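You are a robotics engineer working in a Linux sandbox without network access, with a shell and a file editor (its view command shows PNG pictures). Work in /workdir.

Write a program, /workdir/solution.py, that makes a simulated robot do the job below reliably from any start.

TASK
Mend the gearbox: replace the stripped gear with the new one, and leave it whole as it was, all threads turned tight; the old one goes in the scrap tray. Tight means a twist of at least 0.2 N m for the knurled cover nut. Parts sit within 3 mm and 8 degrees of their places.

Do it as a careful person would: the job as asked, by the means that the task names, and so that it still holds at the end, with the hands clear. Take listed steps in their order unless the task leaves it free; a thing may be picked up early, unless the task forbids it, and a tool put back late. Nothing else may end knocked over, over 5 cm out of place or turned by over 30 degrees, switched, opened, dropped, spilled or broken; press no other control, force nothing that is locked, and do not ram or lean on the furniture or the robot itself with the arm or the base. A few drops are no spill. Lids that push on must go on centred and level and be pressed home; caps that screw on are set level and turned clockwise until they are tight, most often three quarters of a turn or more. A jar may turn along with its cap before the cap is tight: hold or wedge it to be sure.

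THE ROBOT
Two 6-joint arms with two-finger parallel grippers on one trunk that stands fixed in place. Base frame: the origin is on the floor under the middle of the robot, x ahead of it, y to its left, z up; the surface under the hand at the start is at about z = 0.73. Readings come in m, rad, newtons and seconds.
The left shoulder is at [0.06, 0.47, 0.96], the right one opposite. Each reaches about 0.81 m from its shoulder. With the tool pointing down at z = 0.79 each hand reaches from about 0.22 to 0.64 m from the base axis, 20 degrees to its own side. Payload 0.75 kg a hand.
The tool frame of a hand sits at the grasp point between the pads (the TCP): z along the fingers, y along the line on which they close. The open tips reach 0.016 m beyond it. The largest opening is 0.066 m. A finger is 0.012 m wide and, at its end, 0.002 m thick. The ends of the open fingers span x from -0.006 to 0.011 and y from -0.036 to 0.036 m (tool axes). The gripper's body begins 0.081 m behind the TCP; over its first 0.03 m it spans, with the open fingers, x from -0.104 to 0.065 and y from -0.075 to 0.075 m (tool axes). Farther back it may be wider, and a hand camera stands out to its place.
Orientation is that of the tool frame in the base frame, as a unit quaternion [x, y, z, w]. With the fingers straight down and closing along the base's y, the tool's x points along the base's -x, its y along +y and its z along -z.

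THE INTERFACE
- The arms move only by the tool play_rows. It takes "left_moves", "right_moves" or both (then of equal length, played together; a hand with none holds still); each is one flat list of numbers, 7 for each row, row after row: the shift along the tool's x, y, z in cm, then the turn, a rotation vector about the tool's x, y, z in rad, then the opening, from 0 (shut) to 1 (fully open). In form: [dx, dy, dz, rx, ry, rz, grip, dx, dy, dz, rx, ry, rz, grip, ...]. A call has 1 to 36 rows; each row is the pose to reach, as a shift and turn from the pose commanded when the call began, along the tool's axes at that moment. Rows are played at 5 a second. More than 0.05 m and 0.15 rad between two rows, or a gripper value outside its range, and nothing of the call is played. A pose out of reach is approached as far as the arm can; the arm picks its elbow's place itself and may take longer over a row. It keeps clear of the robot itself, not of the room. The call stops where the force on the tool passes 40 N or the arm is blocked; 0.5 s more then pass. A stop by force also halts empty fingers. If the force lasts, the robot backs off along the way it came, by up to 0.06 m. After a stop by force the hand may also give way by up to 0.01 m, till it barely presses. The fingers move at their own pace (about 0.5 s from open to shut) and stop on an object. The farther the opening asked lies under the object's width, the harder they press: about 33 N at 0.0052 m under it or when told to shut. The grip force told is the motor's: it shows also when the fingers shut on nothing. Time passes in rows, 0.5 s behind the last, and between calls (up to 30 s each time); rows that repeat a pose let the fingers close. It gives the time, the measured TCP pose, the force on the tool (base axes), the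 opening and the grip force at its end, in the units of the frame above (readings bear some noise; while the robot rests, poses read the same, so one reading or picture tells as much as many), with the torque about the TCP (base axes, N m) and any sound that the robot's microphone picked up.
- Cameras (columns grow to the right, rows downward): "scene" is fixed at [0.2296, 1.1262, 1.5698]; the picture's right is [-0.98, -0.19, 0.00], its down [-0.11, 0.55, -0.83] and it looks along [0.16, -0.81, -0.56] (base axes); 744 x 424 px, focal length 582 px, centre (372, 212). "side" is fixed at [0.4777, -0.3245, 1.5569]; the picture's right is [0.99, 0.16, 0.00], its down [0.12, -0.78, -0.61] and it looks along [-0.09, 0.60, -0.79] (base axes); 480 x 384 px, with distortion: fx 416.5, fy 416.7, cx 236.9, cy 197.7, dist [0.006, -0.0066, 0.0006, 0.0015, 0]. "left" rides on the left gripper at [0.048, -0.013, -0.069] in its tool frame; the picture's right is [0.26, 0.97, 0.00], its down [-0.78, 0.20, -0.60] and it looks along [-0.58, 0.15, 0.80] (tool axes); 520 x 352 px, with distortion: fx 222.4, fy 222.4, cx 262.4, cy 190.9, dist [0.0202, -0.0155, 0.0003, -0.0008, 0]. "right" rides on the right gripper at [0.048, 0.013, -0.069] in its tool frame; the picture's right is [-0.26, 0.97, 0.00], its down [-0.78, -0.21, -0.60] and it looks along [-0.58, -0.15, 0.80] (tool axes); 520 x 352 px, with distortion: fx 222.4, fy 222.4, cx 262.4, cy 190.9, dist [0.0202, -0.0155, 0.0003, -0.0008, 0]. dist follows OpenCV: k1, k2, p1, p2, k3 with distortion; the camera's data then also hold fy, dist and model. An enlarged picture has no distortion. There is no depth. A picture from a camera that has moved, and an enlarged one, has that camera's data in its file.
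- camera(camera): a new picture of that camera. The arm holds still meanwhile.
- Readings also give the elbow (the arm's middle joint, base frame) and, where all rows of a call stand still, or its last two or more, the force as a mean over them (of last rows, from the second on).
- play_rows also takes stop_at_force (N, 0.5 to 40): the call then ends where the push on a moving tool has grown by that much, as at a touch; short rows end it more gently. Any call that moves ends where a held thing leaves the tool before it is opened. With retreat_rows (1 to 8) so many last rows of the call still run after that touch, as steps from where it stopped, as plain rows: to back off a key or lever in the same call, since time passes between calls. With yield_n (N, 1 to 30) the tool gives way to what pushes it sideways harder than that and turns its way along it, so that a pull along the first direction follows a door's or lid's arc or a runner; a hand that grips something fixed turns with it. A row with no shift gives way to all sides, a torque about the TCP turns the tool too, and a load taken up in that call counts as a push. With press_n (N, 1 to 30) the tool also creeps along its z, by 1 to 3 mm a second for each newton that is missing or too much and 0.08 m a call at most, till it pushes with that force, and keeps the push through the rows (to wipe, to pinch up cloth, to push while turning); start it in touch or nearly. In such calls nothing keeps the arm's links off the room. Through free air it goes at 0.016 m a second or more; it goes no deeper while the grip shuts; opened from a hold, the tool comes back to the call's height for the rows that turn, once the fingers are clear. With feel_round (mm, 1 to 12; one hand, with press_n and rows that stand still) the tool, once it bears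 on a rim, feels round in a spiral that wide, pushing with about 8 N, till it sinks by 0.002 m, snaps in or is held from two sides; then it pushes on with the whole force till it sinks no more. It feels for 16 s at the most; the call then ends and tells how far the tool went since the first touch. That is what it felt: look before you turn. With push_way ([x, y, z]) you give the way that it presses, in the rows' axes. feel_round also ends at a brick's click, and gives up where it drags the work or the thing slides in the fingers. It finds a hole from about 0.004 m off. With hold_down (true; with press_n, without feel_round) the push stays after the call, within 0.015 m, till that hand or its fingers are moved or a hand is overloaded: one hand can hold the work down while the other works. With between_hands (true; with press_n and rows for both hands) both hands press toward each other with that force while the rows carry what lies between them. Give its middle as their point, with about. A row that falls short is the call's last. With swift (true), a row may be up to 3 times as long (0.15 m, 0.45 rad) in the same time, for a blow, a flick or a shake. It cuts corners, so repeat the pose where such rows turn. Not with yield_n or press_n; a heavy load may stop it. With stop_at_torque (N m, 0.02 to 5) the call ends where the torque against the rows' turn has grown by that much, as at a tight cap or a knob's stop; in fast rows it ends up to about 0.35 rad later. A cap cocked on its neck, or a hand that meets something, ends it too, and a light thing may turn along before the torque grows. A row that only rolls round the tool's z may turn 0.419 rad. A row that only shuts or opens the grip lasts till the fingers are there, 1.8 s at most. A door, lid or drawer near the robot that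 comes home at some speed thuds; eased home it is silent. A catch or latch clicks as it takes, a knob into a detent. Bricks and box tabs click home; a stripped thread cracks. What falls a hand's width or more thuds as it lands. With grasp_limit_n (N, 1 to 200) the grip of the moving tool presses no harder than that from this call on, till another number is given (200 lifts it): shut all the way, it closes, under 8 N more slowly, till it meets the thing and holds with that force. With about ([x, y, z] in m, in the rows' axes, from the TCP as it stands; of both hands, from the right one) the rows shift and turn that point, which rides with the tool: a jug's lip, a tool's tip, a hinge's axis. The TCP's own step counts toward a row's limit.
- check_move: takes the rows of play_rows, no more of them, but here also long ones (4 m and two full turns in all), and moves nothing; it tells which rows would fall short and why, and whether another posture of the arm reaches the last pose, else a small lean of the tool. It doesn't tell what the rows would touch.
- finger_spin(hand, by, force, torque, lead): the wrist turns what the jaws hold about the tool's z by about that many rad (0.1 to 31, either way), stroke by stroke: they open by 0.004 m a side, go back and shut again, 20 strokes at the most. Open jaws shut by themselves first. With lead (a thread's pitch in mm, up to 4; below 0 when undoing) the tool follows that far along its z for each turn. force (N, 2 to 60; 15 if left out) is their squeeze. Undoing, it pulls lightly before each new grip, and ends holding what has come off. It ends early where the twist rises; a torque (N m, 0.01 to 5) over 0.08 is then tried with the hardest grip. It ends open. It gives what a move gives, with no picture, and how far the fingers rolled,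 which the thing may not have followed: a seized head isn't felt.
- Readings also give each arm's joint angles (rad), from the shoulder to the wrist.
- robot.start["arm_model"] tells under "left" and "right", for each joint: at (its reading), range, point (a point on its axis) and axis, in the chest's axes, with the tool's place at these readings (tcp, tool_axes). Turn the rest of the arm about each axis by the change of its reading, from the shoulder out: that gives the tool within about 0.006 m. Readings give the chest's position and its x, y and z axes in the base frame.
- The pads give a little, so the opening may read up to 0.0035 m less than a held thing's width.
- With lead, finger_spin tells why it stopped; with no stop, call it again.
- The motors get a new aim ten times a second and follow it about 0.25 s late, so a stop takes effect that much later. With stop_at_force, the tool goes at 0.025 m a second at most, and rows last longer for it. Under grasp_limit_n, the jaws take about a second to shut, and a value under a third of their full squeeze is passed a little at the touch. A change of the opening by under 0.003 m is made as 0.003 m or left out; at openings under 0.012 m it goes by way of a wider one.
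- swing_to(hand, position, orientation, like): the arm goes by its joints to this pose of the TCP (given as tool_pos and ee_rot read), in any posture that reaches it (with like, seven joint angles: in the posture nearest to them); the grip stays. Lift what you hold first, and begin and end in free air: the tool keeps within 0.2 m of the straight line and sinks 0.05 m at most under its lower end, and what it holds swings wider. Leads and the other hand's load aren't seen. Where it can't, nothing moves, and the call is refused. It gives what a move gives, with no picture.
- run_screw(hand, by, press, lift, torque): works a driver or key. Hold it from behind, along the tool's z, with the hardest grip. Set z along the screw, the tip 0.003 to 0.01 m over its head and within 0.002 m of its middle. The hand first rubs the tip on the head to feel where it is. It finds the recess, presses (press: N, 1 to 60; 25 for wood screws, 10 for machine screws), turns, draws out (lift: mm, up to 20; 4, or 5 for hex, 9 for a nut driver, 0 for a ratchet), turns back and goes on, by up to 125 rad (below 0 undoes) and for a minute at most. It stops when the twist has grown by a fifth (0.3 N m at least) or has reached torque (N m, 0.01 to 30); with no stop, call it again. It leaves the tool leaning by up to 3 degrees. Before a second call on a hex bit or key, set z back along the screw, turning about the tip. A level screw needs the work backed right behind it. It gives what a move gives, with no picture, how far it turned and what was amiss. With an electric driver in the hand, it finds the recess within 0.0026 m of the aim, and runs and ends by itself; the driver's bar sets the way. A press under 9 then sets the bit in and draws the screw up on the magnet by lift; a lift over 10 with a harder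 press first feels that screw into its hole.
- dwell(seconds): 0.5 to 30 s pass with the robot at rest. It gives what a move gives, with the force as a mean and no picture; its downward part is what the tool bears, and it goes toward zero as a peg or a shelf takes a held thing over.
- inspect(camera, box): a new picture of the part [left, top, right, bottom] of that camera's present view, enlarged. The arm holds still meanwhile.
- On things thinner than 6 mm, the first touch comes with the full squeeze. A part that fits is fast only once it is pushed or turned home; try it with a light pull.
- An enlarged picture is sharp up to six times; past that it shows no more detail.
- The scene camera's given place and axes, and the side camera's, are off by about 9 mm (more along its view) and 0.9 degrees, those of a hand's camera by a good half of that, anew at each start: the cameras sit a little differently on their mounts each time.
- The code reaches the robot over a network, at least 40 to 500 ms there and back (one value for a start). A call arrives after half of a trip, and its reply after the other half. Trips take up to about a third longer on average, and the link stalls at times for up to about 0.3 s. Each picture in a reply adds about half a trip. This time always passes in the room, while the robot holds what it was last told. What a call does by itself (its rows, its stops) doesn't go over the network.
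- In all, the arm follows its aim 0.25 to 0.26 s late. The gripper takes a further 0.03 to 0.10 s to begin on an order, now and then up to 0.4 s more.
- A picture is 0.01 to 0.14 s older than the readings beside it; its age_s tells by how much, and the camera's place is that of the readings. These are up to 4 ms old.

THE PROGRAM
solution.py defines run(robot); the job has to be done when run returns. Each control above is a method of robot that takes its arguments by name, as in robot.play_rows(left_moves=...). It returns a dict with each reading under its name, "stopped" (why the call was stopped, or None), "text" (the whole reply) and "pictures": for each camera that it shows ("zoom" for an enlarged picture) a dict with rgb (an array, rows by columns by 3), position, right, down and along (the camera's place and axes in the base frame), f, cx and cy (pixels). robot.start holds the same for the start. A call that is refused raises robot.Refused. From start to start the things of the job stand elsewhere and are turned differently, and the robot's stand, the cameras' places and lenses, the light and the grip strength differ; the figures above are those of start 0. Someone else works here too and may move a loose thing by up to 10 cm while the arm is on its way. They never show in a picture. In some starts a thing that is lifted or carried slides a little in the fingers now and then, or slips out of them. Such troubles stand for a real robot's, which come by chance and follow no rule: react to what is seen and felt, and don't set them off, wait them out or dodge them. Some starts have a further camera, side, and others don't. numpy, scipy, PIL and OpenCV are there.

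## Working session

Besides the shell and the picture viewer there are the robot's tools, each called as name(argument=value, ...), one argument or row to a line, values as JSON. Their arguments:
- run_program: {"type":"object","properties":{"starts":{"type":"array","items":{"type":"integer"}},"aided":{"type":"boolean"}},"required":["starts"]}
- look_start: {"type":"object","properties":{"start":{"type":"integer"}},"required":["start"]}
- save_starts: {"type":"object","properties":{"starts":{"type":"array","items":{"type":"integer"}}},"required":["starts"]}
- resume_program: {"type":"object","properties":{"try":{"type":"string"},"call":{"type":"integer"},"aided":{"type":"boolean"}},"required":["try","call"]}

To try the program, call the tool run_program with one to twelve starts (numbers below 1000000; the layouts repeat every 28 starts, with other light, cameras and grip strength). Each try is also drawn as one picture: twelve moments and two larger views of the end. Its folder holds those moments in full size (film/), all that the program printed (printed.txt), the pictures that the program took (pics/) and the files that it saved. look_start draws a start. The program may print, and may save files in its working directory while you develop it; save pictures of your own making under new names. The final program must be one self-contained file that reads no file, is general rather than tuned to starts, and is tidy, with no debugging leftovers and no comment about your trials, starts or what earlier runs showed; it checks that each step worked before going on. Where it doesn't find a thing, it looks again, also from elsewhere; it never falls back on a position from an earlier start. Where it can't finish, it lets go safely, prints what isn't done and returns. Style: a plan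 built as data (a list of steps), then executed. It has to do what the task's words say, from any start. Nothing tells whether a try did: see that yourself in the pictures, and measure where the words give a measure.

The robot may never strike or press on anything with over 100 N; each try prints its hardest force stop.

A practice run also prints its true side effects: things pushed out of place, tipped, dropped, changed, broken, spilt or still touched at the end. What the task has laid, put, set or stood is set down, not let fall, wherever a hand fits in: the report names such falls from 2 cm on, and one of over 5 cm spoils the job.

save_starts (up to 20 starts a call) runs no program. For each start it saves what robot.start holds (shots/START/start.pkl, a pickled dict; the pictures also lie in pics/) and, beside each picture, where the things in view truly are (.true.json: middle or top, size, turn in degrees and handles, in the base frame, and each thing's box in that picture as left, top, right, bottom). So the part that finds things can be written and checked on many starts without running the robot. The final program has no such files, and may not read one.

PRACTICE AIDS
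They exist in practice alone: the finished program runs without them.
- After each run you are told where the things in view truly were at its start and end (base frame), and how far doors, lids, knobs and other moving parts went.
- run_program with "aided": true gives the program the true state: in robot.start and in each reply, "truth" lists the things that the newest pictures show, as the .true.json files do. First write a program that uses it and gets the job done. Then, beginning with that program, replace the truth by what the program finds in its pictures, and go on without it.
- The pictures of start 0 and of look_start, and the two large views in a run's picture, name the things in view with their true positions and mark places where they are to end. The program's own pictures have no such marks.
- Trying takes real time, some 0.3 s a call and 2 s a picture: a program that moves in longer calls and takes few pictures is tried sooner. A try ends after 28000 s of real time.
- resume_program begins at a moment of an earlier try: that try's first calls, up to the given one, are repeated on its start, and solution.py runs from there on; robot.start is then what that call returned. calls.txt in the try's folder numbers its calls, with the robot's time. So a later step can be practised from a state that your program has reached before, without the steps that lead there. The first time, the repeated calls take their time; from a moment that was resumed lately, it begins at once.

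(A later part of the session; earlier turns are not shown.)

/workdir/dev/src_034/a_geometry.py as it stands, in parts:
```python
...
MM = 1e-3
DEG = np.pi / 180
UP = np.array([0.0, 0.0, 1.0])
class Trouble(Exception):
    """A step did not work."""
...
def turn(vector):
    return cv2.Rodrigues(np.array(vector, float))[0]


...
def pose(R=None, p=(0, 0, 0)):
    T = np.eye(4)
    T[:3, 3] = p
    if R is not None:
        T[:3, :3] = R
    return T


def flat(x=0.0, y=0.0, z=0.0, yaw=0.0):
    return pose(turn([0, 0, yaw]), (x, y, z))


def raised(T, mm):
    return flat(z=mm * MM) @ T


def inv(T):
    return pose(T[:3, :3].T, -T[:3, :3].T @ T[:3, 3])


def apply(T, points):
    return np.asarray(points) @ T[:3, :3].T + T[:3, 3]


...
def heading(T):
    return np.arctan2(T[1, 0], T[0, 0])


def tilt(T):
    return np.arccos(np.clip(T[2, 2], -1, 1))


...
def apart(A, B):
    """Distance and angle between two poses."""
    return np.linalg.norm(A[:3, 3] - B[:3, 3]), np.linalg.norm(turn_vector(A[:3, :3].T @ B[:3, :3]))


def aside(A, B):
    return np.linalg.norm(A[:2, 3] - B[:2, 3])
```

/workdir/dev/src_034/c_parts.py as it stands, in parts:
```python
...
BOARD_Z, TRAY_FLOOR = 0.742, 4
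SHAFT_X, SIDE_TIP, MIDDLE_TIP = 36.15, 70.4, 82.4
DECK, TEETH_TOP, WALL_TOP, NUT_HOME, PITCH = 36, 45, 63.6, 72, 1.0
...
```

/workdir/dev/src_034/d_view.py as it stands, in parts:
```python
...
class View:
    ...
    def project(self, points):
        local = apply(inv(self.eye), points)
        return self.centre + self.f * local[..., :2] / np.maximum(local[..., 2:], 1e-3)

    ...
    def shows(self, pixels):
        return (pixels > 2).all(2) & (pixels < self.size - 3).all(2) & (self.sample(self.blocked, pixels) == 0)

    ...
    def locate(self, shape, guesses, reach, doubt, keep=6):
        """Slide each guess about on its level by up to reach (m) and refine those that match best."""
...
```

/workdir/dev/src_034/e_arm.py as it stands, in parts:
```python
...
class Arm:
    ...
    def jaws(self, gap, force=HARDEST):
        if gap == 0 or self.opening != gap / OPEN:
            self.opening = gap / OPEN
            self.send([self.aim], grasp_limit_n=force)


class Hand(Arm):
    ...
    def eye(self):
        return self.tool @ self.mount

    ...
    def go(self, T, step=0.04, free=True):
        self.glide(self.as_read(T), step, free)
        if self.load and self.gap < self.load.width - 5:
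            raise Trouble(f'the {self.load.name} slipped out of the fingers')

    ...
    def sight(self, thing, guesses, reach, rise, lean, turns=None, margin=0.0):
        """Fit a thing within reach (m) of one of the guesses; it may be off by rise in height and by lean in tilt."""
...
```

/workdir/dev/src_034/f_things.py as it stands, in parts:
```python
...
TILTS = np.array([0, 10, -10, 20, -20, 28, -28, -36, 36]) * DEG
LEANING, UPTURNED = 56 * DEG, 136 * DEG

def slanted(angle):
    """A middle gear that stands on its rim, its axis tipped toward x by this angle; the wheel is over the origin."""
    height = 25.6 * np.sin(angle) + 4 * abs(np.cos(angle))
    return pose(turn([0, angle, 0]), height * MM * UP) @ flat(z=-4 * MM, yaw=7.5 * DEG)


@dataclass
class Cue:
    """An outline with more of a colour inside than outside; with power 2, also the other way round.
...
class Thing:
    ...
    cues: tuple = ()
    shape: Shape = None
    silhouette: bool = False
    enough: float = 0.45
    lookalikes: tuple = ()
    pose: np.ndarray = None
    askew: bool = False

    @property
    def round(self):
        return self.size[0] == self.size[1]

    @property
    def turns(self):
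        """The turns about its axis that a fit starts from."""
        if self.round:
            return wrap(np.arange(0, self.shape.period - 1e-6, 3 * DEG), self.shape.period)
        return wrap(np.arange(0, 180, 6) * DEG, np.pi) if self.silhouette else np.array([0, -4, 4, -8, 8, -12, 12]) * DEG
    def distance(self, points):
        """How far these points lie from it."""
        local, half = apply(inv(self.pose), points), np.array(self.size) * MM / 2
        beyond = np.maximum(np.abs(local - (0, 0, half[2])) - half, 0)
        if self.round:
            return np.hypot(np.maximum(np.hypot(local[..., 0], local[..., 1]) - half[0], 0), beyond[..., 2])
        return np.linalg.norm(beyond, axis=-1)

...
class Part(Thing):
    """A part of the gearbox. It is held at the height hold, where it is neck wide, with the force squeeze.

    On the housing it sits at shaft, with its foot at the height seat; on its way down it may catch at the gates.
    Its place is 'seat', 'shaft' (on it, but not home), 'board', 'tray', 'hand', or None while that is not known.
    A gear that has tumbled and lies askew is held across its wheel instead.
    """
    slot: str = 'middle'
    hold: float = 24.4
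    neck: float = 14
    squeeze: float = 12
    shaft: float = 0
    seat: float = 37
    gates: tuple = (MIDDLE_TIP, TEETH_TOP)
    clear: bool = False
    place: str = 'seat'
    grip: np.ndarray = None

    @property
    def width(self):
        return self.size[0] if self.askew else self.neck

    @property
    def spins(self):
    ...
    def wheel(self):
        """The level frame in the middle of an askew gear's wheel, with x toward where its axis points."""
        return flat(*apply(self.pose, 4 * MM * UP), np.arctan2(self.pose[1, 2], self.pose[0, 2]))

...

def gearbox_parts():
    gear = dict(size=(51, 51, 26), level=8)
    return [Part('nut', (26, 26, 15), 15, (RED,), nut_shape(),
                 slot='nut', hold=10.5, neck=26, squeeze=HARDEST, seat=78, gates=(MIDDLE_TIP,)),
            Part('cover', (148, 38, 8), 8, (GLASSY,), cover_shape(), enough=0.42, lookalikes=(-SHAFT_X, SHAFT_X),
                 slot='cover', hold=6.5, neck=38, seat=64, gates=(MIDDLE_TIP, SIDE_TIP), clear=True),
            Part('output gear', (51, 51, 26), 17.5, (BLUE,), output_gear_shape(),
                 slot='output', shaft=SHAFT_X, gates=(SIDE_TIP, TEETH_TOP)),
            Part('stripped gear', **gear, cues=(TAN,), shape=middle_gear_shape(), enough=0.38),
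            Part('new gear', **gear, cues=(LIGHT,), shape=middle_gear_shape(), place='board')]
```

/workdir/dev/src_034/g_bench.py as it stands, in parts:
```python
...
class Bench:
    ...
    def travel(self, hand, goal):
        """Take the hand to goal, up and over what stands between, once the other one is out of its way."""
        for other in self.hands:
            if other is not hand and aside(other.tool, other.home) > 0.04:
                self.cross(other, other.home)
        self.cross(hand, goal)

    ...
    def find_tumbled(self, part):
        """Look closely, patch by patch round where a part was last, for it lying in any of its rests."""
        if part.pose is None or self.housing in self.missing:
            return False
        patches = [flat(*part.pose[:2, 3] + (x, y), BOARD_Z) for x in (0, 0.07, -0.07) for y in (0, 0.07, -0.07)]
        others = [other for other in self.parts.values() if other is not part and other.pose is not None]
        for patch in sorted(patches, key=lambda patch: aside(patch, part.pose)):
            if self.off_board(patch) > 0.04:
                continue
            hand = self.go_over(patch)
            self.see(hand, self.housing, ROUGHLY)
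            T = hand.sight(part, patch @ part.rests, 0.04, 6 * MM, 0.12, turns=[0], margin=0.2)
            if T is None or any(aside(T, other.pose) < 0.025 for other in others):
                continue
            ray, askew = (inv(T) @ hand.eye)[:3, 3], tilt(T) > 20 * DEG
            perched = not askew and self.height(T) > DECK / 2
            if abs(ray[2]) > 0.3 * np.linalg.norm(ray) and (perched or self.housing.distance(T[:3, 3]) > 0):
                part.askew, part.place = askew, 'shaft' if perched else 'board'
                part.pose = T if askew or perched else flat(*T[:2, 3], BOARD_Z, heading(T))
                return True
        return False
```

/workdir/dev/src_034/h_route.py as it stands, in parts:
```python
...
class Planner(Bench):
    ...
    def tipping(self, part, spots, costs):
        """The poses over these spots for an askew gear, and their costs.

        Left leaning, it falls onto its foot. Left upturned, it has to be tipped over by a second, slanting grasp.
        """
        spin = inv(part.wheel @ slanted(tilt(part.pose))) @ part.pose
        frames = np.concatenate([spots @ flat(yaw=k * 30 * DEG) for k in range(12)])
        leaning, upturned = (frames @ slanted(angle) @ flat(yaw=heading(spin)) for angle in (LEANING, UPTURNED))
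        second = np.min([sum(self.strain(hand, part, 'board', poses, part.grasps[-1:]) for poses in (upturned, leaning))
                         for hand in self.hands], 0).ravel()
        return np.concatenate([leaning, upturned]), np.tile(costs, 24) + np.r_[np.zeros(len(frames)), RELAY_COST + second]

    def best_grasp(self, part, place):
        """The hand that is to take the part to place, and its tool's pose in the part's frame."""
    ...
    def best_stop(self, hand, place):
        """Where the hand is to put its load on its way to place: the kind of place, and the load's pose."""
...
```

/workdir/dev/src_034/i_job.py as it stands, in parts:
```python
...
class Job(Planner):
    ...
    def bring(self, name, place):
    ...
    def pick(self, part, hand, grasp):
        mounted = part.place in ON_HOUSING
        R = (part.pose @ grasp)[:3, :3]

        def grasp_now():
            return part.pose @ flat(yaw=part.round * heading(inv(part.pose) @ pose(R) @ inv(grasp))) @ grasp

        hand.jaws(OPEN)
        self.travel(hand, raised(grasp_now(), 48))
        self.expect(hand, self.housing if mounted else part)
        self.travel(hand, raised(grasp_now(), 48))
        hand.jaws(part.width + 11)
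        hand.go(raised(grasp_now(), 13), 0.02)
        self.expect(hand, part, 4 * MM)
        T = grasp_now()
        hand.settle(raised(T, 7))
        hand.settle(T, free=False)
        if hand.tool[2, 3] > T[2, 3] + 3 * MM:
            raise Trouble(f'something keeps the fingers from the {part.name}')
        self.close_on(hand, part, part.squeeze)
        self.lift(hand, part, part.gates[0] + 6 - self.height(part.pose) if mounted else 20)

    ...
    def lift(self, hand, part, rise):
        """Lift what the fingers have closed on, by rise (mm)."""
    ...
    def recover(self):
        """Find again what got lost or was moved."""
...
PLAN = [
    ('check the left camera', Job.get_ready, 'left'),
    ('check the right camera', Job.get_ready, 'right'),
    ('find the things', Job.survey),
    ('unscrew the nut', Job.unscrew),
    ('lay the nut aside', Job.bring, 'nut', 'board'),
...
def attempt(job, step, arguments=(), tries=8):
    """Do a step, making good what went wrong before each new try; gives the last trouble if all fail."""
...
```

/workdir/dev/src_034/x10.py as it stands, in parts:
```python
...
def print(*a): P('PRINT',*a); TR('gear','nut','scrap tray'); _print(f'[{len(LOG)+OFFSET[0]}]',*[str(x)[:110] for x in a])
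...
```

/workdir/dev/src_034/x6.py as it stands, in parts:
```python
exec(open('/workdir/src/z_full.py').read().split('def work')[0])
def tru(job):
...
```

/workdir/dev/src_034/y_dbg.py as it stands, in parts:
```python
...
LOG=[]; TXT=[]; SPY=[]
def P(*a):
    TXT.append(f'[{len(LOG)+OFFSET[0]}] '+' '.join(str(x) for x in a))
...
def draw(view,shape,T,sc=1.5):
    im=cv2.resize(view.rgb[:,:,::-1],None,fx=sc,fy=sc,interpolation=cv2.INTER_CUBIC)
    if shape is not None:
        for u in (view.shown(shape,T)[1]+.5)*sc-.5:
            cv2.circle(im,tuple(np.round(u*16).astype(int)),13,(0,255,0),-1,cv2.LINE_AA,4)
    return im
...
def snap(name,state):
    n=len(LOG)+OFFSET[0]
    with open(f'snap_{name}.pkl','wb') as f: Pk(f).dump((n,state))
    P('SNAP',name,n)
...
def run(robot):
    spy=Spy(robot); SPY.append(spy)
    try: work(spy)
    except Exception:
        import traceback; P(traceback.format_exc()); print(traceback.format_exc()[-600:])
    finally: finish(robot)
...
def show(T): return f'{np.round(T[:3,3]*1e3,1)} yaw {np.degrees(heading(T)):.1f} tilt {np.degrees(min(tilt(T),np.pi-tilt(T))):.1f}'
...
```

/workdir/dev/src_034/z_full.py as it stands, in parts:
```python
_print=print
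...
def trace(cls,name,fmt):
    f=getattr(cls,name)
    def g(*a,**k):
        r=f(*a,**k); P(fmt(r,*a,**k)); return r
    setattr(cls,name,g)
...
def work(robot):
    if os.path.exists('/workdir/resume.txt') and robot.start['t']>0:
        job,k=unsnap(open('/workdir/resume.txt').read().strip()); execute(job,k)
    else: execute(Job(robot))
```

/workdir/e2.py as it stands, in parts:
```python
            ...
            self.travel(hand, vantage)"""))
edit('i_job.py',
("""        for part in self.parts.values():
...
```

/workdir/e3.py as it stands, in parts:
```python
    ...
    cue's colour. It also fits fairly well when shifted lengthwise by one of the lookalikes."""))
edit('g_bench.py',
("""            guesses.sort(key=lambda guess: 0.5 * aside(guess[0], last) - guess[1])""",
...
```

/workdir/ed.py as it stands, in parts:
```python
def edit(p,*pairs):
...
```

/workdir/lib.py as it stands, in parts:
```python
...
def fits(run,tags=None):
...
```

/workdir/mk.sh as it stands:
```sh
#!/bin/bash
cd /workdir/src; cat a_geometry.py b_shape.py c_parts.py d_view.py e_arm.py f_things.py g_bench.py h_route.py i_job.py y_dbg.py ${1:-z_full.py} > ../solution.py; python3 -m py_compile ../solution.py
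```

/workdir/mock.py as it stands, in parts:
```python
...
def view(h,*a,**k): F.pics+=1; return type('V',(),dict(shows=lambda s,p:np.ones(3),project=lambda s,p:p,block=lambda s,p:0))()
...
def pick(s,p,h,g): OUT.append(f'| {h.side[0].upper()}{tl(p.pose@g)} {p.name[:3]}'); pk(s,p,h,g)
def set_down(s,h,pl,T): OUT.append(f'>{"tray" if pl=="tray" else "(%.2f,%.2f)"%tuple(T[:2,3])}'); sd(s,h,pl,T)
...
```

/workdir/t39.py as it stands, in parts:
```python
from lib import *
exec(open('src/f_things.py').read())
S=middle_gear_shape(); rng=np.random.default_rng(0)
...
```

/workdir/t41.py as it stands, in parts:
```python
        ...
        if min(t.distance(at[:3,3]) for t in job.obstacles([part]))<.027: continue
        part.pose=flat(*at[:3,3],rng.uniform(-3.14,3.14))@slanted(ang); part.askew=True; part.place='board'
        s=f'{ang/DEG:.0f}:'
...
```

View /workdir/v/a.png

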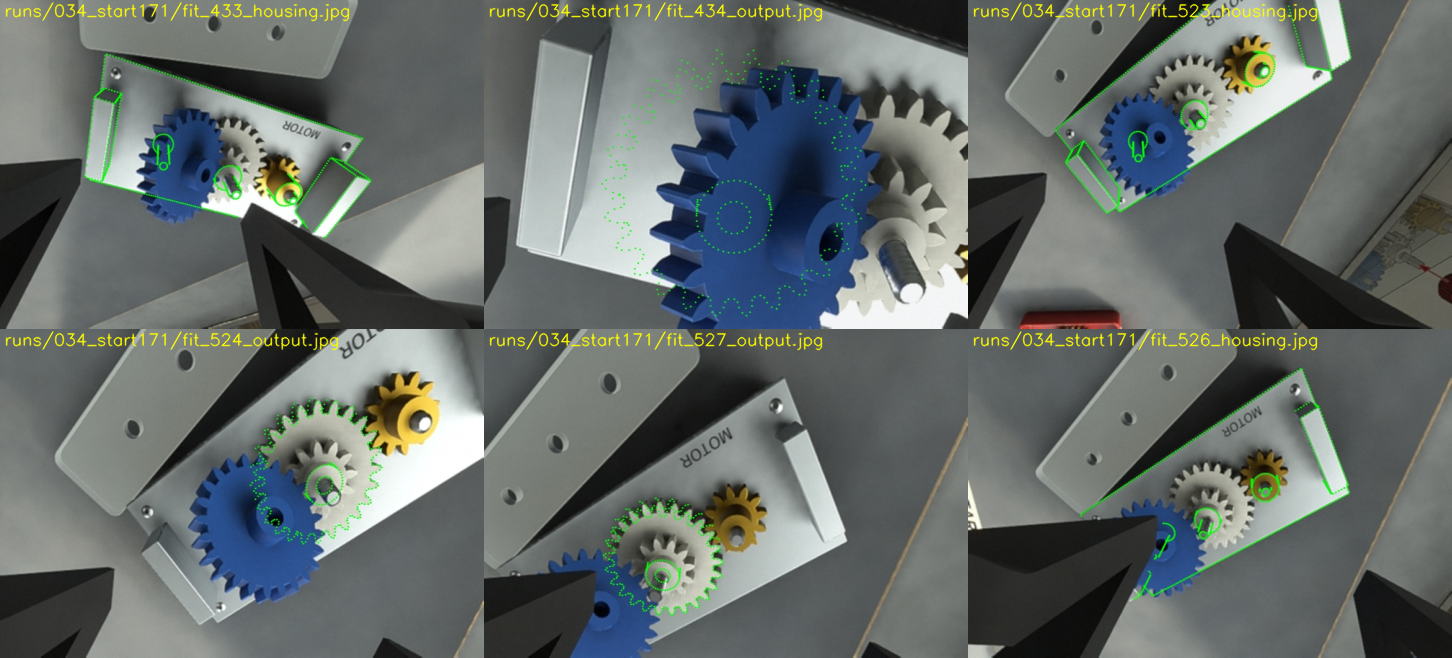

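```bash
cd /workdir && python3 - <<'E'
from ed import edit
edit('f_things.py',
(("LEANING, UPTURNED","@dataclass\nclass Cue"),"COCKED, LEANING, UPTURNED = 40 * DEG, 56 * DEG, 136 * DEG\n\n\n"),
("""    A gear that has tumbled and lies askew is held across its wheel instead.
""","""    A gear that has tumbled and lies askew is held across its wheel; let go at the tilt righting, it falls on its foot.
"""),
("""    clear: bool = False
""","""    righting: float = None
    clear: bool = False
"""),
("return flat(*apply(self.pose, 4 * MM * UP), np","return flat(*apply(self.pose, (self.level - 4) * MM * UP), np"),
(("    @property\n    def rests","def gearbox_parts"),'''    def slanted(self, angle):
        """A gear's pose on its rim, its axis tipped toward x by this angle; its wheel is over the origin."""
        height = 25.6 * np.sin(angle) + 4 * abs(np.cos(angle))
        return pose(turn([0, angle, 0]), height * MM * UP) @ flat(z=(4 - self.level) * MM, yaw=7.5 * DEG)

    def rests(self, on_housing):
        """The poses in which it can come to rest after a fall, over a point of the board."""
        poses = [flat(z=height * MM, yaw=a) for height in (0, DECK, WALL_TOP) for a in self.turns]
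        slants = [(0, LEANING)] + [(0, UPTURNED)] * (self.slot == 'middle') + [(DECK, COCKED), (55, COCKED)] * on_housing
        for height, angle in slants if self.righting else ():
            poses += [flat(z=height * MM, yaw=a) @ self.slanted(angle) for a in np.arange(0, 360, 6) * DEG]
        return np.array(poses)


'''),
("gear = dict(size=(51, 51, 26), level=8)","gear = dict(size=(51, 51, 26), level=8, righting=LEANING)"),
("gates=(SIDE_TIP, TEETH_TOP)),","gates=(SIDE_TIP, TEETH_TOP), righting=20 * DEG),"))
edit('g_bench.py',
("""            T = hand.sight(part, patch @ part.rests, 0.04, 6 * MM, 0.12, turns=[0], margin=0.2)
            if T is None or any(aside(T, other.pose) < 0.025 for other in others):
""","""            rests = patch @ part.rests(on_housing=bool(self.housing.distance(patch[:3, 3]) < 0.04))
            T = hand.sight(part, rests, 0.04, 6 * MM, 0.12, turns=[0], margin=0.2)
            if T is None or any(apart(T, other.pose)[0] < 0.02 for other in others):
"""),
("""            perched = not askew and self.height(T) > DECK / 2
""","""            perched = self.height(T) > DECK - 5
"""))
edit('h_route.py',
(("        Left leaning, it falls","        second = np"),'''        Left upturned rather than righted, it has to be tipped over by a second, slanting grasp.
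        """
        spin = flat(yaw=heading(inv(part.wheel @ part.slanted(tilt(part.pose))) @ part.pose))
        frames = np.concatenate([spots @ flat(yaw=k * 30 * DEG) for k in range(12)])
        righted, upturned = (frames @ part.slanted(angle) @ spin for angle in (part.righting, UPTURNED))
'''),
("for poses in (upturned, leaning))","for poses in (upturned, righted))"),
("np.concatenate([leaning, upturned])","np.concatenate([righted, upturned])"))
edit('i_job.py',
("self.lift(hand, part, part.gates[0] + 6 - self.height(part.pose) if mounted else 20)","self.lift(hand, part, max(20, mounted * (part.gates[0] + 6 - self.height(part.pose))))"))
E
grep -n "def pick" -A 24 src/i_job.py | tail -3
cat > t47.py <<'E'
from lib import *
exec(open('/workdir/src/f_things.py').read())
part=gearbox_parts()[2]; ims=[]
for f in fits('034_start171','output gear'):
    if not 521<f['n']<556 and not 646<f['n']<680: continue
    v=f['view']; c=np.array([.431,.056,.819]); 
    if not v.shows(v.project(c)[None,None]).all(): continue
    p=v.eye[:3,3]+v.eye[:3,2]*(.755-v.eye[2,3])/v.eye[2,2]; t0=time.time()
    G=flat(*p[:2],BOARD_Z)@part.rests(True)
    T,q=v.locate(part.shape,G,.04,(.04,.006,.12,.1),keep=5+len(G))
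    print(f['n'],np.round((p-c)[:2]*1e3),f'{q:.2f}',np.round((apply(T,(0,0,.013))-c)*1e3),round(tilt(T)/DEG),f'{time.time()-t0:.0f}s'); ims.append(draw(v,part.shape,T,.8))
ims=ims[:6]; ims+=[ims[0]*0]*(-len(ims)%3)
cv2.imwrite('v/a.png',np.vstack([np.hstack(ims[i:i+3]) for i in range(0,len(ims),3)]))
E
timeout 500 python3 t47.py
```

```text
67-    def close_on(self, hand, part, force):
68-        hand.jaws(0, force)
69-        if not part.width - 4 < hand.gap < part.width + 2:
524 [ 99. -78.] 0.00 [ 99. -78. -64.] 0 0s
527 [105.  -1.] 0.00 [105.  -1. -64.] 0 0s
535 [ 19. -84.] 0.00 [ 19. -84. -64.] 0 0s
538 [148. -50.] 0.19 [147. -55. -54.] 60 1s
649 [100. -78.] 0.00 [100. -78. -64.] 0 0s
652 [103.   1.] 0.00 [103.   1. -64.] 0 0s
660 [ 25. -85.] 0.00 [ 25. -85. -64.] 0 0s
663 [151. -52.] 0.18 [146. -59. -53.] 62 1s
```

```bash
cd /workdir && sed -i 's|p=v.eye\[:3,3\]+v.eye\[:3,2\]\*(.755-v.eye\[2,3\])/v.eye\[2,2\];|r=v.eye[:3,:3]@np.r_[(v.size/2-v.centre)/v.f,1]; p=v.eye[:3,3]+r*(.755-v.eye[2,3])/r[2];|' t47.py && timeout 500 python3 t47.py
```

```text
524 [-3. -9.] 0.82 [-1. -3. -0.] 43 5s
527 [-4. 60.] 0.61 [  3.  25. -35.] 1 5s
535 [-74.  -6.] 0.38 [-39.  28. -57.] 62 5s
538 [56. -4.] 0.30 [ 33. -43. -52.] 70 6s
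649 [-4. -9.] 0.82 [-1. -4. -0.] 43 5s
652 [-4. 60.] 0.62 [  4.  24. -35.] 1 5s
660 [-73.  -7.] 0.31 [-35.  -0. -51.] 59 5s
663 [56. -4.] 0.30 [ 33. -41. -51.] 69 5s
```

View /workdir/v/a.png

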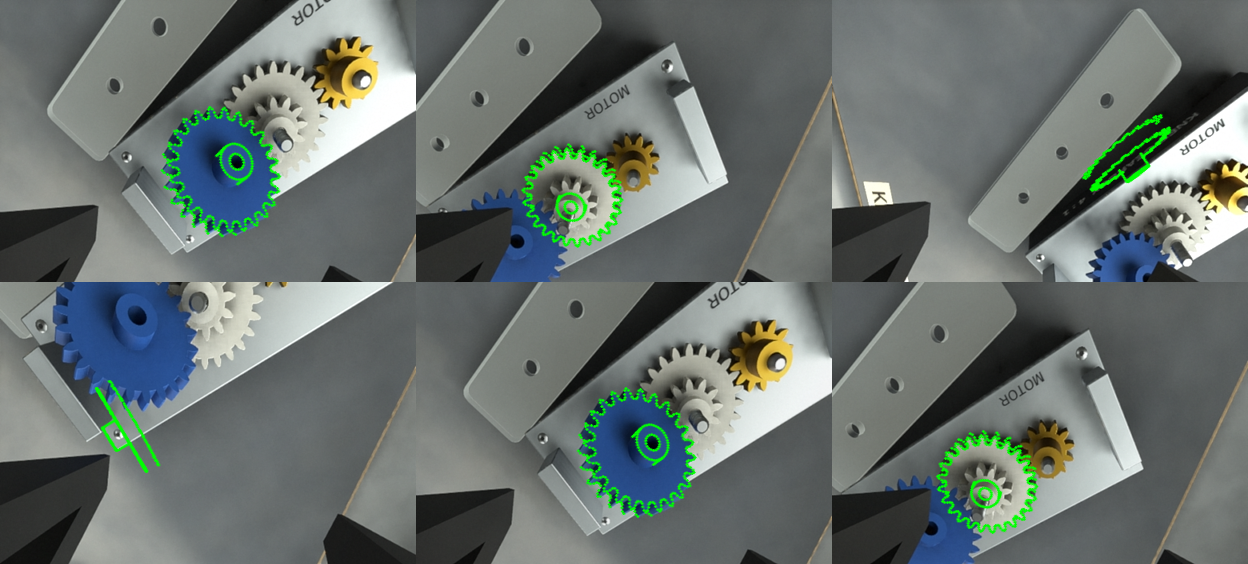

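```bash
cd /workdir && python3 - <<'E'
z=open('src/z_full.py').read()
open('src/x14.py','w').write(z+'''
trace(Job,'find_tumbled',lambda r,j,p:f'TUMBLED {r} {p.place} {show(p.pose)} true tilt {tilt(p.pose)/DEG:.0f} | {SPY[0].truth[p.name]["centre"]} {SPY[0].truth[p.name]["tilt"]}')
def drops(job,name,count):
    rng=np.random.default_rng(len(LOG)); part=job.parts[name]; n=0
    for k in range(count):
        state={}
        def drop(job):
            if part.place!='hand': job.pick(part,*job.best_grasp(part,'seat'))
            hand=job.holder
            stop,T=job.best_stop(hand,'seat')
            if stop!='seat':
                job.set_down(hand,stop,T); raise Trouble('relay')
            a=rng.uniform(0,6.28); r=rng.uniform(.002,.009)
            L=flat(r*np.cos(a),r*np.sin(a))@T
            job.travel(hand,raised(L,rng.uniform(90,100)-job.height(L))@inv(part.grip))
            at=part.pose; hand.load=None; hand.jaws(part.width+11); part.place=None; state['at']=at
            hand.go(raised(hand.tool,20)); hand.view()
            t=SPY[0].truth[name]; c=np.array(t['centre']); H=job.housing.pose
            _print(f'[{len(LOG)}] DROP',name,np.round(apply(inv(H),c)*1e3),'tilt',t['tilt']); P('DROP',c,t['tilt'])
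            if t['tilt']<4 and abs(t['foot_top_z'][0]-.742)<.003:
                part.pose=flat(*c[:2],BOARD_Z,np.radians(t['yaw'])); part.place='board'; return
            if t['tilt']>170: raise SystemError('flipped')
            snap(f'drop{name[0]}{k}',(job,9))
            job.recover()
            raise Trouble('found')
        def both(job):
            if not state: drop(job)
            else: job.bring(name,'seat'); state['ok']=1
        bad=attempt(job,both,(),4)
        if state.get('ok') or bad:
            t=SPY[0].truth[name]; _print(f'[{len(LOG)}] RESULT',bad,np.round(apply(inv(job.housing.pose),np.array(t['centre']))*1e3),t['tilt']); n+=1
        if bad: raise SystemError('failed')
    job.bring(name,'seat')
PLAN[9:]=[('drops',drops,'new gear',2),('drops',drops,'output gear',4)]
_p2=print
def print(*a):
    if 'found'!=str(a[0])[9:]: _p2(*a)
''')
s=open('src/y_dbg.py').read()
s=s.replace("    try: work(spy)\n","    try: work(spy)\n    except SystemError as e: _print(e)\n") if 'SystemError' not in s else s
open('src/y_dbg.py','w').write(s)
E
./mk.sh x14.py && python3 smoke.py && python3 mock.py 0 3 13 | cut -c1-60 && sed -i 's/@slanted(/@part.slanted(/' t41.py && python3 t41.py 0 | head -4
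```

```text
smoke ok
The gearbox is mended.
0 314 112 803 4s >(0.43,0.43) | L cov >(0.54,0.26) | L out >
The gearbox is mended.
3 319 112 837 4s >(0.30,0.19) | L cov >(0.31,0.04) | L out >
The gearbox is mended.
13 358 122 911 5s >(0.42,0.33) | L cov >(0.40,0.23) | L out 
0
   56: l>(0.36,0.08) t56 0s
   136: l>(0.48,0.15) t136 0s l/36>/44(0.48,0.13) t56 0s
   136: l>(0.46,0.13) t136 0s l/36>/44(0.46,0.13) t56 0s
```

run_program(
  starts=[171,176,177,178,179,180],
  aided=true,
)

```text
start 171: the program ran to its end; ended at 875 s after 417 calls; force stops 0; side effects: kd double is still touched; picture: runs/035_start171/film.png
truly, at the start (base frame, m): gearbox housing middle [0.436, 0.083, 0.783], turned -89.0 degrees; gear cover middle [0.436, 0.083, 0.81], turned -89.0 degrees; motor pinion middle [0.435, 0.119, 0.792], turned -89.0 degrees; new gear middle [0.518, -0.037, 0.755], turned 143.0 degrees; output gear middle [0.437, 0.048, 0.792], turned -89.0 degrees; knurled cover nut middle [0.436, 0.083, 0.821], turned -89.0 degrees; stripped gear middle [0.436, 0.083, 0.792], turned -89.0 degrees; scrap top [0.59, -0.142, 0.746], turned 148.0 degrees; grey project board middle [0.45, 0.026, 0.736], turned -41.0 degrees; servo horn pack middle [0.141, 0.382, 0.738], turned 33.0 degrees
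truly, at the end (base frame, m): gearbox housing middle [0.435, 0.083, 0.783], turned -89.0 degrees; gear cover middle [0.313, 0.035, 0.746], turned -73.0 degrees; motor pinion middle [0.434, 0.119, 0.792], turned -77.0 degrees; new gear middle [0.483, 0.091, 0.772], turned 92.0 degrees; output gear middle [0.347, 0.219, 0.755], turned -141.0 degrees; knurled cover nut middle [0.292, 0.161, 0.749], turned -147.0 degrees; stripped gear middle [0.595, -0.14, 0.759], turned -83.0 degrees; scrap top [0.59, -0.142, 0.746], turned 148.0 degrees; grey project board middle [0.45, 0.026, 0.736], turned -41.0 degrees; scrap tray middle [0.59, -0.142, 0.753], turned 148.0 degrees; gearbox leaflet middle [0.749, 0.211, 0.863], turned -46.0 degrees
[276] Trouble: the right hand stopped: stopped in row 13 (right hand): the held thing left the tool; the commanded p
[304] DROP new gear [-3. 49. 15.] tilt 133
[416] Trouble: there is no room for the new gear
[417] Trouble: there is no room for the new gear
[417] RESULT there is no room for the new gear [-10.  48.  30.] 137
failed

start 176: the program ran to its end; ended at 1596 s after 761 calls; force stops 0; side effects: none; picture: runs/035_start176/film.png
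truly, at the start (base frame, m): gearbox housing middle [0.334, 0.003, 0.783], turned -84.0 degrees; gear cover middle [0.334, 0.003, 0.81], turned -84.0 degrees; motor pinion middle [0.33, 0.039, 0.792], turned -84.0 degrees; new gear middle [0.421, -0.123, 0.755], turned -111.0 degrees; output gear middle [0.337, -0.033, 0.792], turned -84.0 degrees; knurled cover nut middle [0.334, 0.003, 0.821], turned -84.0 degrees; stripped gear middle [0.334, 0.003, 0.792], turned -84.0 degrees; scrap top [0.388, -0.254, 0.746], turned -92.0 degrees; grey project board middle [0.388, -0.004, 0.736], turned -92.0 degrees; scrap tray middle [0.388, -0.254, 0.753], turned -92.0 degrees
truly, at the end (base frame, m): gearbox housing middle [0.333, 0.003, 0.783], turned -85.0 degrees; gear cover middle [0.344, 0.18, 0.746], turned 176.0 degrees; motor pinion middle [0.33, 0.039, 0.792], turned -80.0 degrees; new gear middle [0.333, 0.003, 0.792], turned 121.0 degrees; output gear middle [0.086, -0.186, 0.059], turned 40.0 degrees; knurled cover nut middle [0.387, 0.259, 0.749], turned -34.0 degrees; stripped gear middle [0.388, -0.254, 0.759], turned -55.0 degrees; scrap top [0.389, -0.254, 0.746], turned -92.0 degrees; grey project board middle [0.388, -0.004, 0.736], turned -92.0 degrees; scrap tray middle [0.389, -0.254, 0.753], turned -92.0 degrees; servo horn pack middle [0.42, 0.47, 0.738], turned -12.0 degrees; brown mailer right inner wall middle [0.347, 0.566, 0.731], turned to 0.0 degrees (shut 90.0, open 0.0); brown mailer right wall top middle [0.347, 0.6, 0.731], turned to 0.0 degrees (shut 90.0, open 0.0); brown mailer right outer wall middle [0.347, 0.635, 0.731], turned to -0.0 degrees (shut 90.0, open 0.0); boxed gyro board middle [0.5, 0.535, 0.738], turned -96.0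 degrees; gearbox leaflet middle [0.74, -0.006, 0.863], turned -86.0 degrees
truly, parts that move: brown mailer right inner wall turns from 90 (shut) to 0 (open) degrees: 0 at the start, 0 to 0 on the way, 0 at the end; brown mailer right wall top turns from 90 (shut) to 0 (open) degrees: 0 at the start, 0 to 0 on the way, 0 at the end; brown mailer right outer wall turns from 90 (shut) to 0 (open) degrees: -0 at the start, -0 to -0 on the way, -0 at the end; brown mailer right back ear turns from 90 (shut) to 0 (open) degrees: 0 at the start, 0 to 0 on the way, 0 at the end; brown mailer right front ear turns from 90 (shut) to 0 (open) degrees: -0 at the start, -0 to -0 on the way, -0 at the end
[261] DROP new gear [ 37. -80.  13.] tilt 0
[277] Trouble: the right hand stopped: stopped in row 11 (right hand): the held thing left the tool; the commanded p
[303] DROP new gear [-19.  67.  13.] tilt 0
[319] Trouble: the left hand stopped: stopped in row 10 (left hand): the held thing left the tool; the commanded pos
[344] DROP new gear [ 9. 48. 14.] tilt 135
[528] RESULT None [ 1.  0. 50.] 0
[550] DROP new gear [17. 52. 14.] tilt 136
[737] RESULT None [ 1.  0. 50.] 0
[761] DROP output gear [ 164. -265. -683.] tilt 180
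flipped

start 177: the program ran to its end; ended at 1356 s after 755 calls; force stops 0; side effects: none; picture: runs/035_start177/film.png
truly, at the start (base frame, m): gearbox housing middle [0.382, 0.111, 0.783], turned -44.0 degrees; gear cover middle [0.382, 0.111, 0.81], turned -44.0 degrees; motor pinion middle [0.356, 0.136, 0.792], turned -44.0 degrees; new gear middle [0.365, -0.045, 0.755], turned 47.0 degrees; output gear middle [0.408, 0.086, 0.792], turned -44.0 degrees; knurled cover nut middle [0.382, 0.111, 0.821], turned -44.0 degrees; stripped gear middle [0.382, 0.111, 0.792], turned -44.0 degrees; scrap top [0.431, -0.168, 0.746], turned -90.0 degrees; scrap tray middle [0.431, -0.168, 0.753], turned -90.0 degrees; grey project board middle [0.423, 0.082, 0.736], turned -90.0 degrees; servo horn pack middle [0.47, 0.57, 0.738], turned -12.0 degrees
truly, at the end (base frame, m): gearbox housing middle [0.382, 0.112, 0.783], turned -44.0 degrees; gear cover middle [0.524, 0.237, 0.746], turned 90.0 degrees; motor pinion middle [0.355, 0.137, 0.792], turned -45.0 degrees; new gear middle [0.381, 0.112, 0.792], turned 18.0 degrees; output gear middle [0.475, 0.105, 0.756], turned -173.0 degrees; knurled cover nut middle [0.443, 0.297, 0.749], turned -14.0 degrees; stripped gear middle [0.433, -0.165, 0.759], turned 7.0 degrees; scrap top [0.431, -0.168, 0.746], turned -90.0 degrees; grey project board middle [0.423, 0.082, 0.736], turned -90.0 degrees; scrap tray middle [0.431, -0.168, 0.753], turned -90.0 degrees; gearbox leaflet middle [0.802, 0.028, 0.863], turned -99.0 degrees
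truly, parts that move: brown mailer right inner wall turns from 90 (shut) to 0 (open) degrees: 0 at the start, 0 to 0 on the way, 0 at the end; brown mailer right wall top turns from 90 (shut) to 0 (open) degrees: 0 at the start, 0 to 0 on the way, 0 at the end; brown mailer right outer wall turns from 90 (shut) to 0 (open) degrees: -0 at the start, -0 to -0 on the way, -0 at the end; brown mailer right front ear turns from 90 (shut) to 0 (open) degrees: -0 at the start, -0 to -0 on the way, -0 at the end
[287] DROP new gear [ 14. -29.  49.] tilt 0
[394] RESULT None [-1.  2. 50.] 0
[415] DROP new gear [ 58. -90.  13.] tilt 0
[474] DROP output gear [70. 62. 14.] tilt 163
[575] Trouble: the output gear is not where it was
[665] Trouble: the output gear is not where it was
[755] Trouble: the output gear is not where it was
[755] RESULT the output gear is not where it was [71. 61. 14.] 163
failed

start 178: the program ran to its end; ended at 1636 s after 691 calls; force stops 0; side effects: none; picture: runs/035_start178/film.png
truly, at the start (base frame, m): gearbox housing middle [0.41, 0.145, 0.783], turned -133.0 degrees; gear cover middle [0.41, 0.145, 0.81], turned -133.0 degrees; motor pinion middle [0.435, 0.171, 0.792], turned -133.0 degrees; new gear middle [0.312, -0.027, 0.755], turned 74.0 degrees; output gear middle [0.386, 0.118, 0.792], turned -133.0 degrees; knurled cover nut middle [0.41, 0.145, 0.821], turned -133.0 degrees; stripped gear middle [0.41, 0.145, 0.792], turned -133.0 degrees; scrap top [0.321, -0.122, 0.746], turned -93.0 degrees; scrap tray middle [0.321, -0.122, 0.753], turned -93.0 degrees; grey project board middle [0.345, 0.092, 0.736], turned -93.0 degrees; gearbox leaflet middle [0.684, 0.161, 0.863], turned -99.0 degrees
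truly, at the end (base frame, m): gearbox housing middle [0.411, 0.144, 0.783], turned -133.0 degrees; gear cover middle [0.332, 0.256, 0.746], turned -152.0 degrees; motor pinion middle [0.435, 0.171, 0.792], turned -133.0 degrees; new gear middle [0.282, 0.175, 0.756], turned 127.0 degrees; output gear middle [0.296, 0.338, 0.755], turned -129.0 degrees; knurled cover nut middle [0.397, 0.352, 0.749], turned -62.0 degrees; stripped gear middle [0.325, -0.119, 0.759], turned -54.0 degrees; scrap top [0.322, -0.122, 0.746], turned -93.0 degrees; grey project board middle [0.345, 0.092, 0.736], turned -93.0 degrees; scrap tray middle [0.322, -0.122, 0.753], turned -93.0 degrees; gearbox leaflet middle [0.684, 0.161, 0.863], turned -99.0 degrees; red plug middle [0.484, -0.56, 0.735], turned 90.0 degrees
truly, parts that move: brown mailer right inner wall turns from 90 (shut) to 0 (open) degrees: 0 at the start, 0 to 0 on the way, 0 at the end; brown mailer right wall top turns from 90 (shut) to 0 (open) degrees: 0 at the start, 0 to 0 on the way, 0 at the end
[276] DROP new gear [  63. -117.   14.] tilt 136
[380] Trouble: not found: new gear
[484] Trouble: not found: new gear
[589] Trouble: not found: new gear
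[691] Trouble: not found: new gear
[691] RESULT not found: new gear [  63. -118.   14.] 136
failed

start 179: the program ran to its end; ended at 1691 s after 632 calls; force stops 0; side effects: none; picture: runs/035_start179/film.png
truly, at the start (base frame, m): gearbox housing middle [0.353, 0.141, 0.783], turned -133.0 degrees; gear cover middle [0.353, 0.141, 0.81], turned -133.0 degrees; motor pinion middle [0.377, 0.168, 0.792], turned -133.0 degrees; new gear middle [0.35, 0.012, 0.755], turned -140.0 degrees; output gear middle [0.329, 0.115, 0.792], turned -133.0 degrees; knurled cover nut middle [0.353, 0.141, 0.821], turned -133.0 degrees; stripped gear middle [0.353, 0.141, 0.792], turned -133.0 degrees; scrap top [0.332, -0.15, 0.746], turned -89.0 degrees; scrap tray middle [0.332, -0.15, 0.753], turned -89.0 degrees; grey project board middle [0.317, 0.1, 0.736], turned -89.0 degrees; gearbox leaflet middle [0.639, 0.128, 0.863], turned -93.0 degrees
truly, at the end (base frame, m): gearbox housing middle [0.353, 0.141, 0.783], turned -132.0 degrees; gear cover middle [0.357, 0.286, 0.746], turned -150.0 degrees; motor pinion middle [0.377, 0.168, 0.792], turned -132.0 degrees; new gear middle [0.516, 0.066, 0.744], turned -64.0 degrees; output gear middle [0.314, 0.293, 0.755], turned -39.0 degrees; knurled cover nut middle [0.357, 0.365, 0.749], turned -75.0 degrees; stripped gear middle [0.33, -0.146, 0.759], turned -173.0 degrees; scrap top [0.332, -0.15, 0.746], turned -89.0 degrees; grey project board middle [0.317, 0.1, 0.736], turned -89.0 degrees; scrap tray middle [0.332, -0.15, 0.753], turned -89.0 degrees; gearbox leaflet middle [0.639, 0.128, 0.863], turned -93.0 degrees; red plug middle [0.484, -0.61, 0.735], turned 90.0 degrees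; yellow plug middle [0.476, -0.666, 0.735], turned 90.0 degrees
truly, parts that move: brown mailer right inner wall turns from 90 (shut) to 0 (open) degrees: 0 at the start, 0 to 0 on the way, 0 at the end; brown mailer right wall top turns from 90 (shut) to 0 (open) degrees: 0 at the start, 0 to 0 on the way, 0 at the end; brown mailer right outer wall turns from 90 (shut) to 0 (open) degrees: -0 at the start, -0 to -0 on the way, -0 at the end; brown mailer right back ear turns from 90 (shut) to 0 (open) degrees: 0 at the start, 0 to 0 on the way, 0 at the end
[161] Trouble: the left hand stopped: stopped in row 8 (left hand): the held thing left the tool; the commanded pose
[216] Trouble: the left hand stopped: stopped in row 12 (left hand): the held thing left the tool; the commanded pos
[242] Trouble: the left hand stopped: stopped in row 7 (left hand): the held thing left the tool; the commanded pose
[326] DROP new gear [-58. 170.   2.] tilt 136
[403] Trouble: not found: new gear
[479] Trouble: not found: new gear
[556] Trouble: not found: new gear
[632] Trouble: not found: new gear
[632] RESULT not found: new gear [-59. 170.   2.] 136
failed

start 180: the program ran to its end; ended at 1815 s after 1002 calls; force stops 0; side effects: none; picture: runs/035_start180/film.png
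truly, at the start (base frame, m): gearbox housing middle [0.329, 0.242, 0.783], turned -86.0 degrees; gear cover middle [0.329, 0.242, 0.81], turned -86.0 degrees; motor pinion middle [0.327, 0.278, 0.792], turned -86.0 degrees; new gear middle [0.322, 0.055, 0.755], turned -55.0 degrees; output gear middle [0.332, 0.206, 0.792], turned -86.0 degrees; knurled cover nut middle [0.329, 0.242, 0.821], turned -86.0 degrees; stripped gear middle [0.329, 0.242, 0.792], turned -86.0 degrees; scrap top [0.355, -0.079, 0.746], turned -90.0 degrees; scrap tray middle [0.355, -0.079, 0.753], turned -90.0 degrees; grey project board middle [0.343, 0.171, 0.736], turned -90.0 degrees; gearbox leaflet middle [0.641, 0.074, 0.863], turned -93.0 degrees; servo horn pack middle [0.37, 0.62, 0.738], turned -12.0 degrees
truly, at the end (base frame, m): gearbox housing middle [0.329, 0.242, 0.783], turned -86.0 degrees; gear cover middle [0.438, 0.077, 0.746], turned 89.0 degrees; motor pinion middle [0.327, 0.277, 0.792], turned -87.0 degrees; new gear middle [0.329, 0.242, 0.792], turned -102.0 degrees; output gear middle [0.338, 0.187, 0.813], turned -94.0 degrees; knurled cover nut middle [0.375, 0.442, 0.749], turned -32.0 degrees; stripped gear middle [0.354, -0.075, 0.759], turned -176.0 degrees; scrap top [0.355, -0.079, 0.746], turned -90.0 degrees; grey project board middle [0.343, 0.171, 0.736], turned -90.0 degrees; scrap tray middle [0.355, -0.079, 0.753], turned -90.0 degrees; gearbox leaflet middle [0.641, 0.074, 0.863], turned -93.0 degrees; red plug middle [0.484, -0.56, 0.735], turned 90.0 degrees; yellow plug middle [0.476, -0.616, 0.735], turned 90.0 degrees; blue plug middle [0.467, -0.672, 0.735], turned 90.0 degrees
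truly, parts that move: brown mailer right inner wall turns from 90 (shut) to 0 (open) degrees: 0 at the start, 0 to 0 on the way, 0 at the end; brown mailer right wall top turns from 90 (shut) to 0 (open) degrees: 0 at the start, 0 to 0 on the way, 0 at the end; brown mailer right outer wall turns from 90 (shut) to 0 (open) degrees: -0 at the start, -0 to -0 on the way, -0 at the end; brown mailer right back ear turns from 90 (shut) to 0 (open) degrees: 0 at the start, 0 to 0 on the way, 0 at the end; brown mailer right lid wing turns from 90 (shut) to 0 (open) degrees: 0 at the start, 0 to 0 on the way, 0 at the end; brown mailer right front ear turns from 90 (shut) to 0 (open) degrees: -0 at the start, -0 to -0 on the way, -0 at the end
[279] DROP new gear [27. 54. 14.] tilt 136
[467] RESULT None [ 3. -0. 50.] 0
[485] DROP new gear [-59.  56.  14.] tilt 136
[664] RESULT None [ 2. -0. 50.] 0
[685] DROP output gear [57.  3. 71.] tilt 10
[791] Trouble: the output gear is not where it was
[896] Trouble: the output gear is not where it was
[1002] Trouble: the output gear is not where it was
[1002] RESULT the output gear is not where it was [59.  6. 71.] 10
failed
```

```bash
cd /workdir && ls && wc -l src/*.py && cat mkfinal.py && cat mk.sh
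```

```text
__pycache__
dev
e1.py
e2.py
e3.py
ed.py
hy.sh
lg.sh
lib.py
mk.sh
mkfinal.py
mock.py
mock2.py
mont.py
pics
runs
shots
sm.sh
smoke.py
solution.py
src
start0
starts.txt
t1.py
t10.py
t11.py
t12.py
t13.py
t14.py
t15.py
t16.py
t17.py
t18.py
t19.py
t2.py
t20.py
t21.py
t22.py
t23.py
t24.py
t25.py
t26.py
t27.py
t28.py
t29.py
t3.py
t30.py
t31.py
t32.py
t33.py
t34.py
t35.py
t36.py
t37.py
t38.py
t39.py
t4.py
t40.py
t41.py
t42.py
t43.py
t44.py
t45.py
t46.py
t47.py
t5.py
t6.py
t7.py
t8.py
t9.py
v
    81 src/a_geometry.py
    92 src/b_shape.py
   128 src/c_parts.py
   135 src/d_view.py
   343 src/e_arm.py
   179 src/f_things.py
   277 src/g_bench.py
   118 src/h_route.py
   402 src/i_job.py
    35 src/x0.py
    89 src/x1.py
    37 src/x10.py
    62 src/x11.py
    43 src/x12.py
    64 src/x13.py
    63 src/x14.py
    55 src/x2.py
    14 src/x3.py
    54 src/x4.py
    27 src/x5.py
    45 src/x6.py
    23 src/x7.py
    10 src/x8.py
    17 src/x9.py
    63 src/y_dbg.py
    26 src/z_full.py
  2482 total
import re,glob,ast,collections
doc='''"""Mends the gearbox: takes it apart, swaps the stripped gear for the new one, and closes it again.

Things are found by fitting models of their edges to the pictures of the hand cameras. The job itself is PLAN, at the
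end of this file; each of its steps checks its result, and is begun again after what went wrong has been made good.
"""
'''
src=''.join(open(f).read() for f in sorted(glob.glob('/workdir/src/[a-i]_*.py')))
src=re.sub(r'(?m)^ *(DBG|P|STEP)\(.*\n','',src)
src=src.replace('def execute(job, first=0):','def execute(job):').replace('        if k < first: continue\n','')
src=doc+src.rstrip()+'\n\n\ndef run(robot):\n    execute(Job(robot))\n'
open('/workdir/solution.py','w').write(src)
tree=ast.parse(src); words=collections.Counter(re.findall(r'[A-Za-z_]\w*',src))
print('lines',src.count('\n'),'longest',max(map(len,src.split('\n'))),'once:',[n.name for n in ast.walk(tree) if isinstance(n,(ast.FunctionDef,ast.ClassDef)) and words[n.name]<2],[w for w,c in words.items() if w.isupper() and c<2])
#!/bin/bash
cd /workdir/src; cat a_geometry.py b_shape.py c_parts.py d_view.py e_arm.py f_things.py g_bench.py h_route.py i_job.py y_dbg.py ${1:-z_full.py} > ../solution.py; python3 -m py_compile ../solution.py
```

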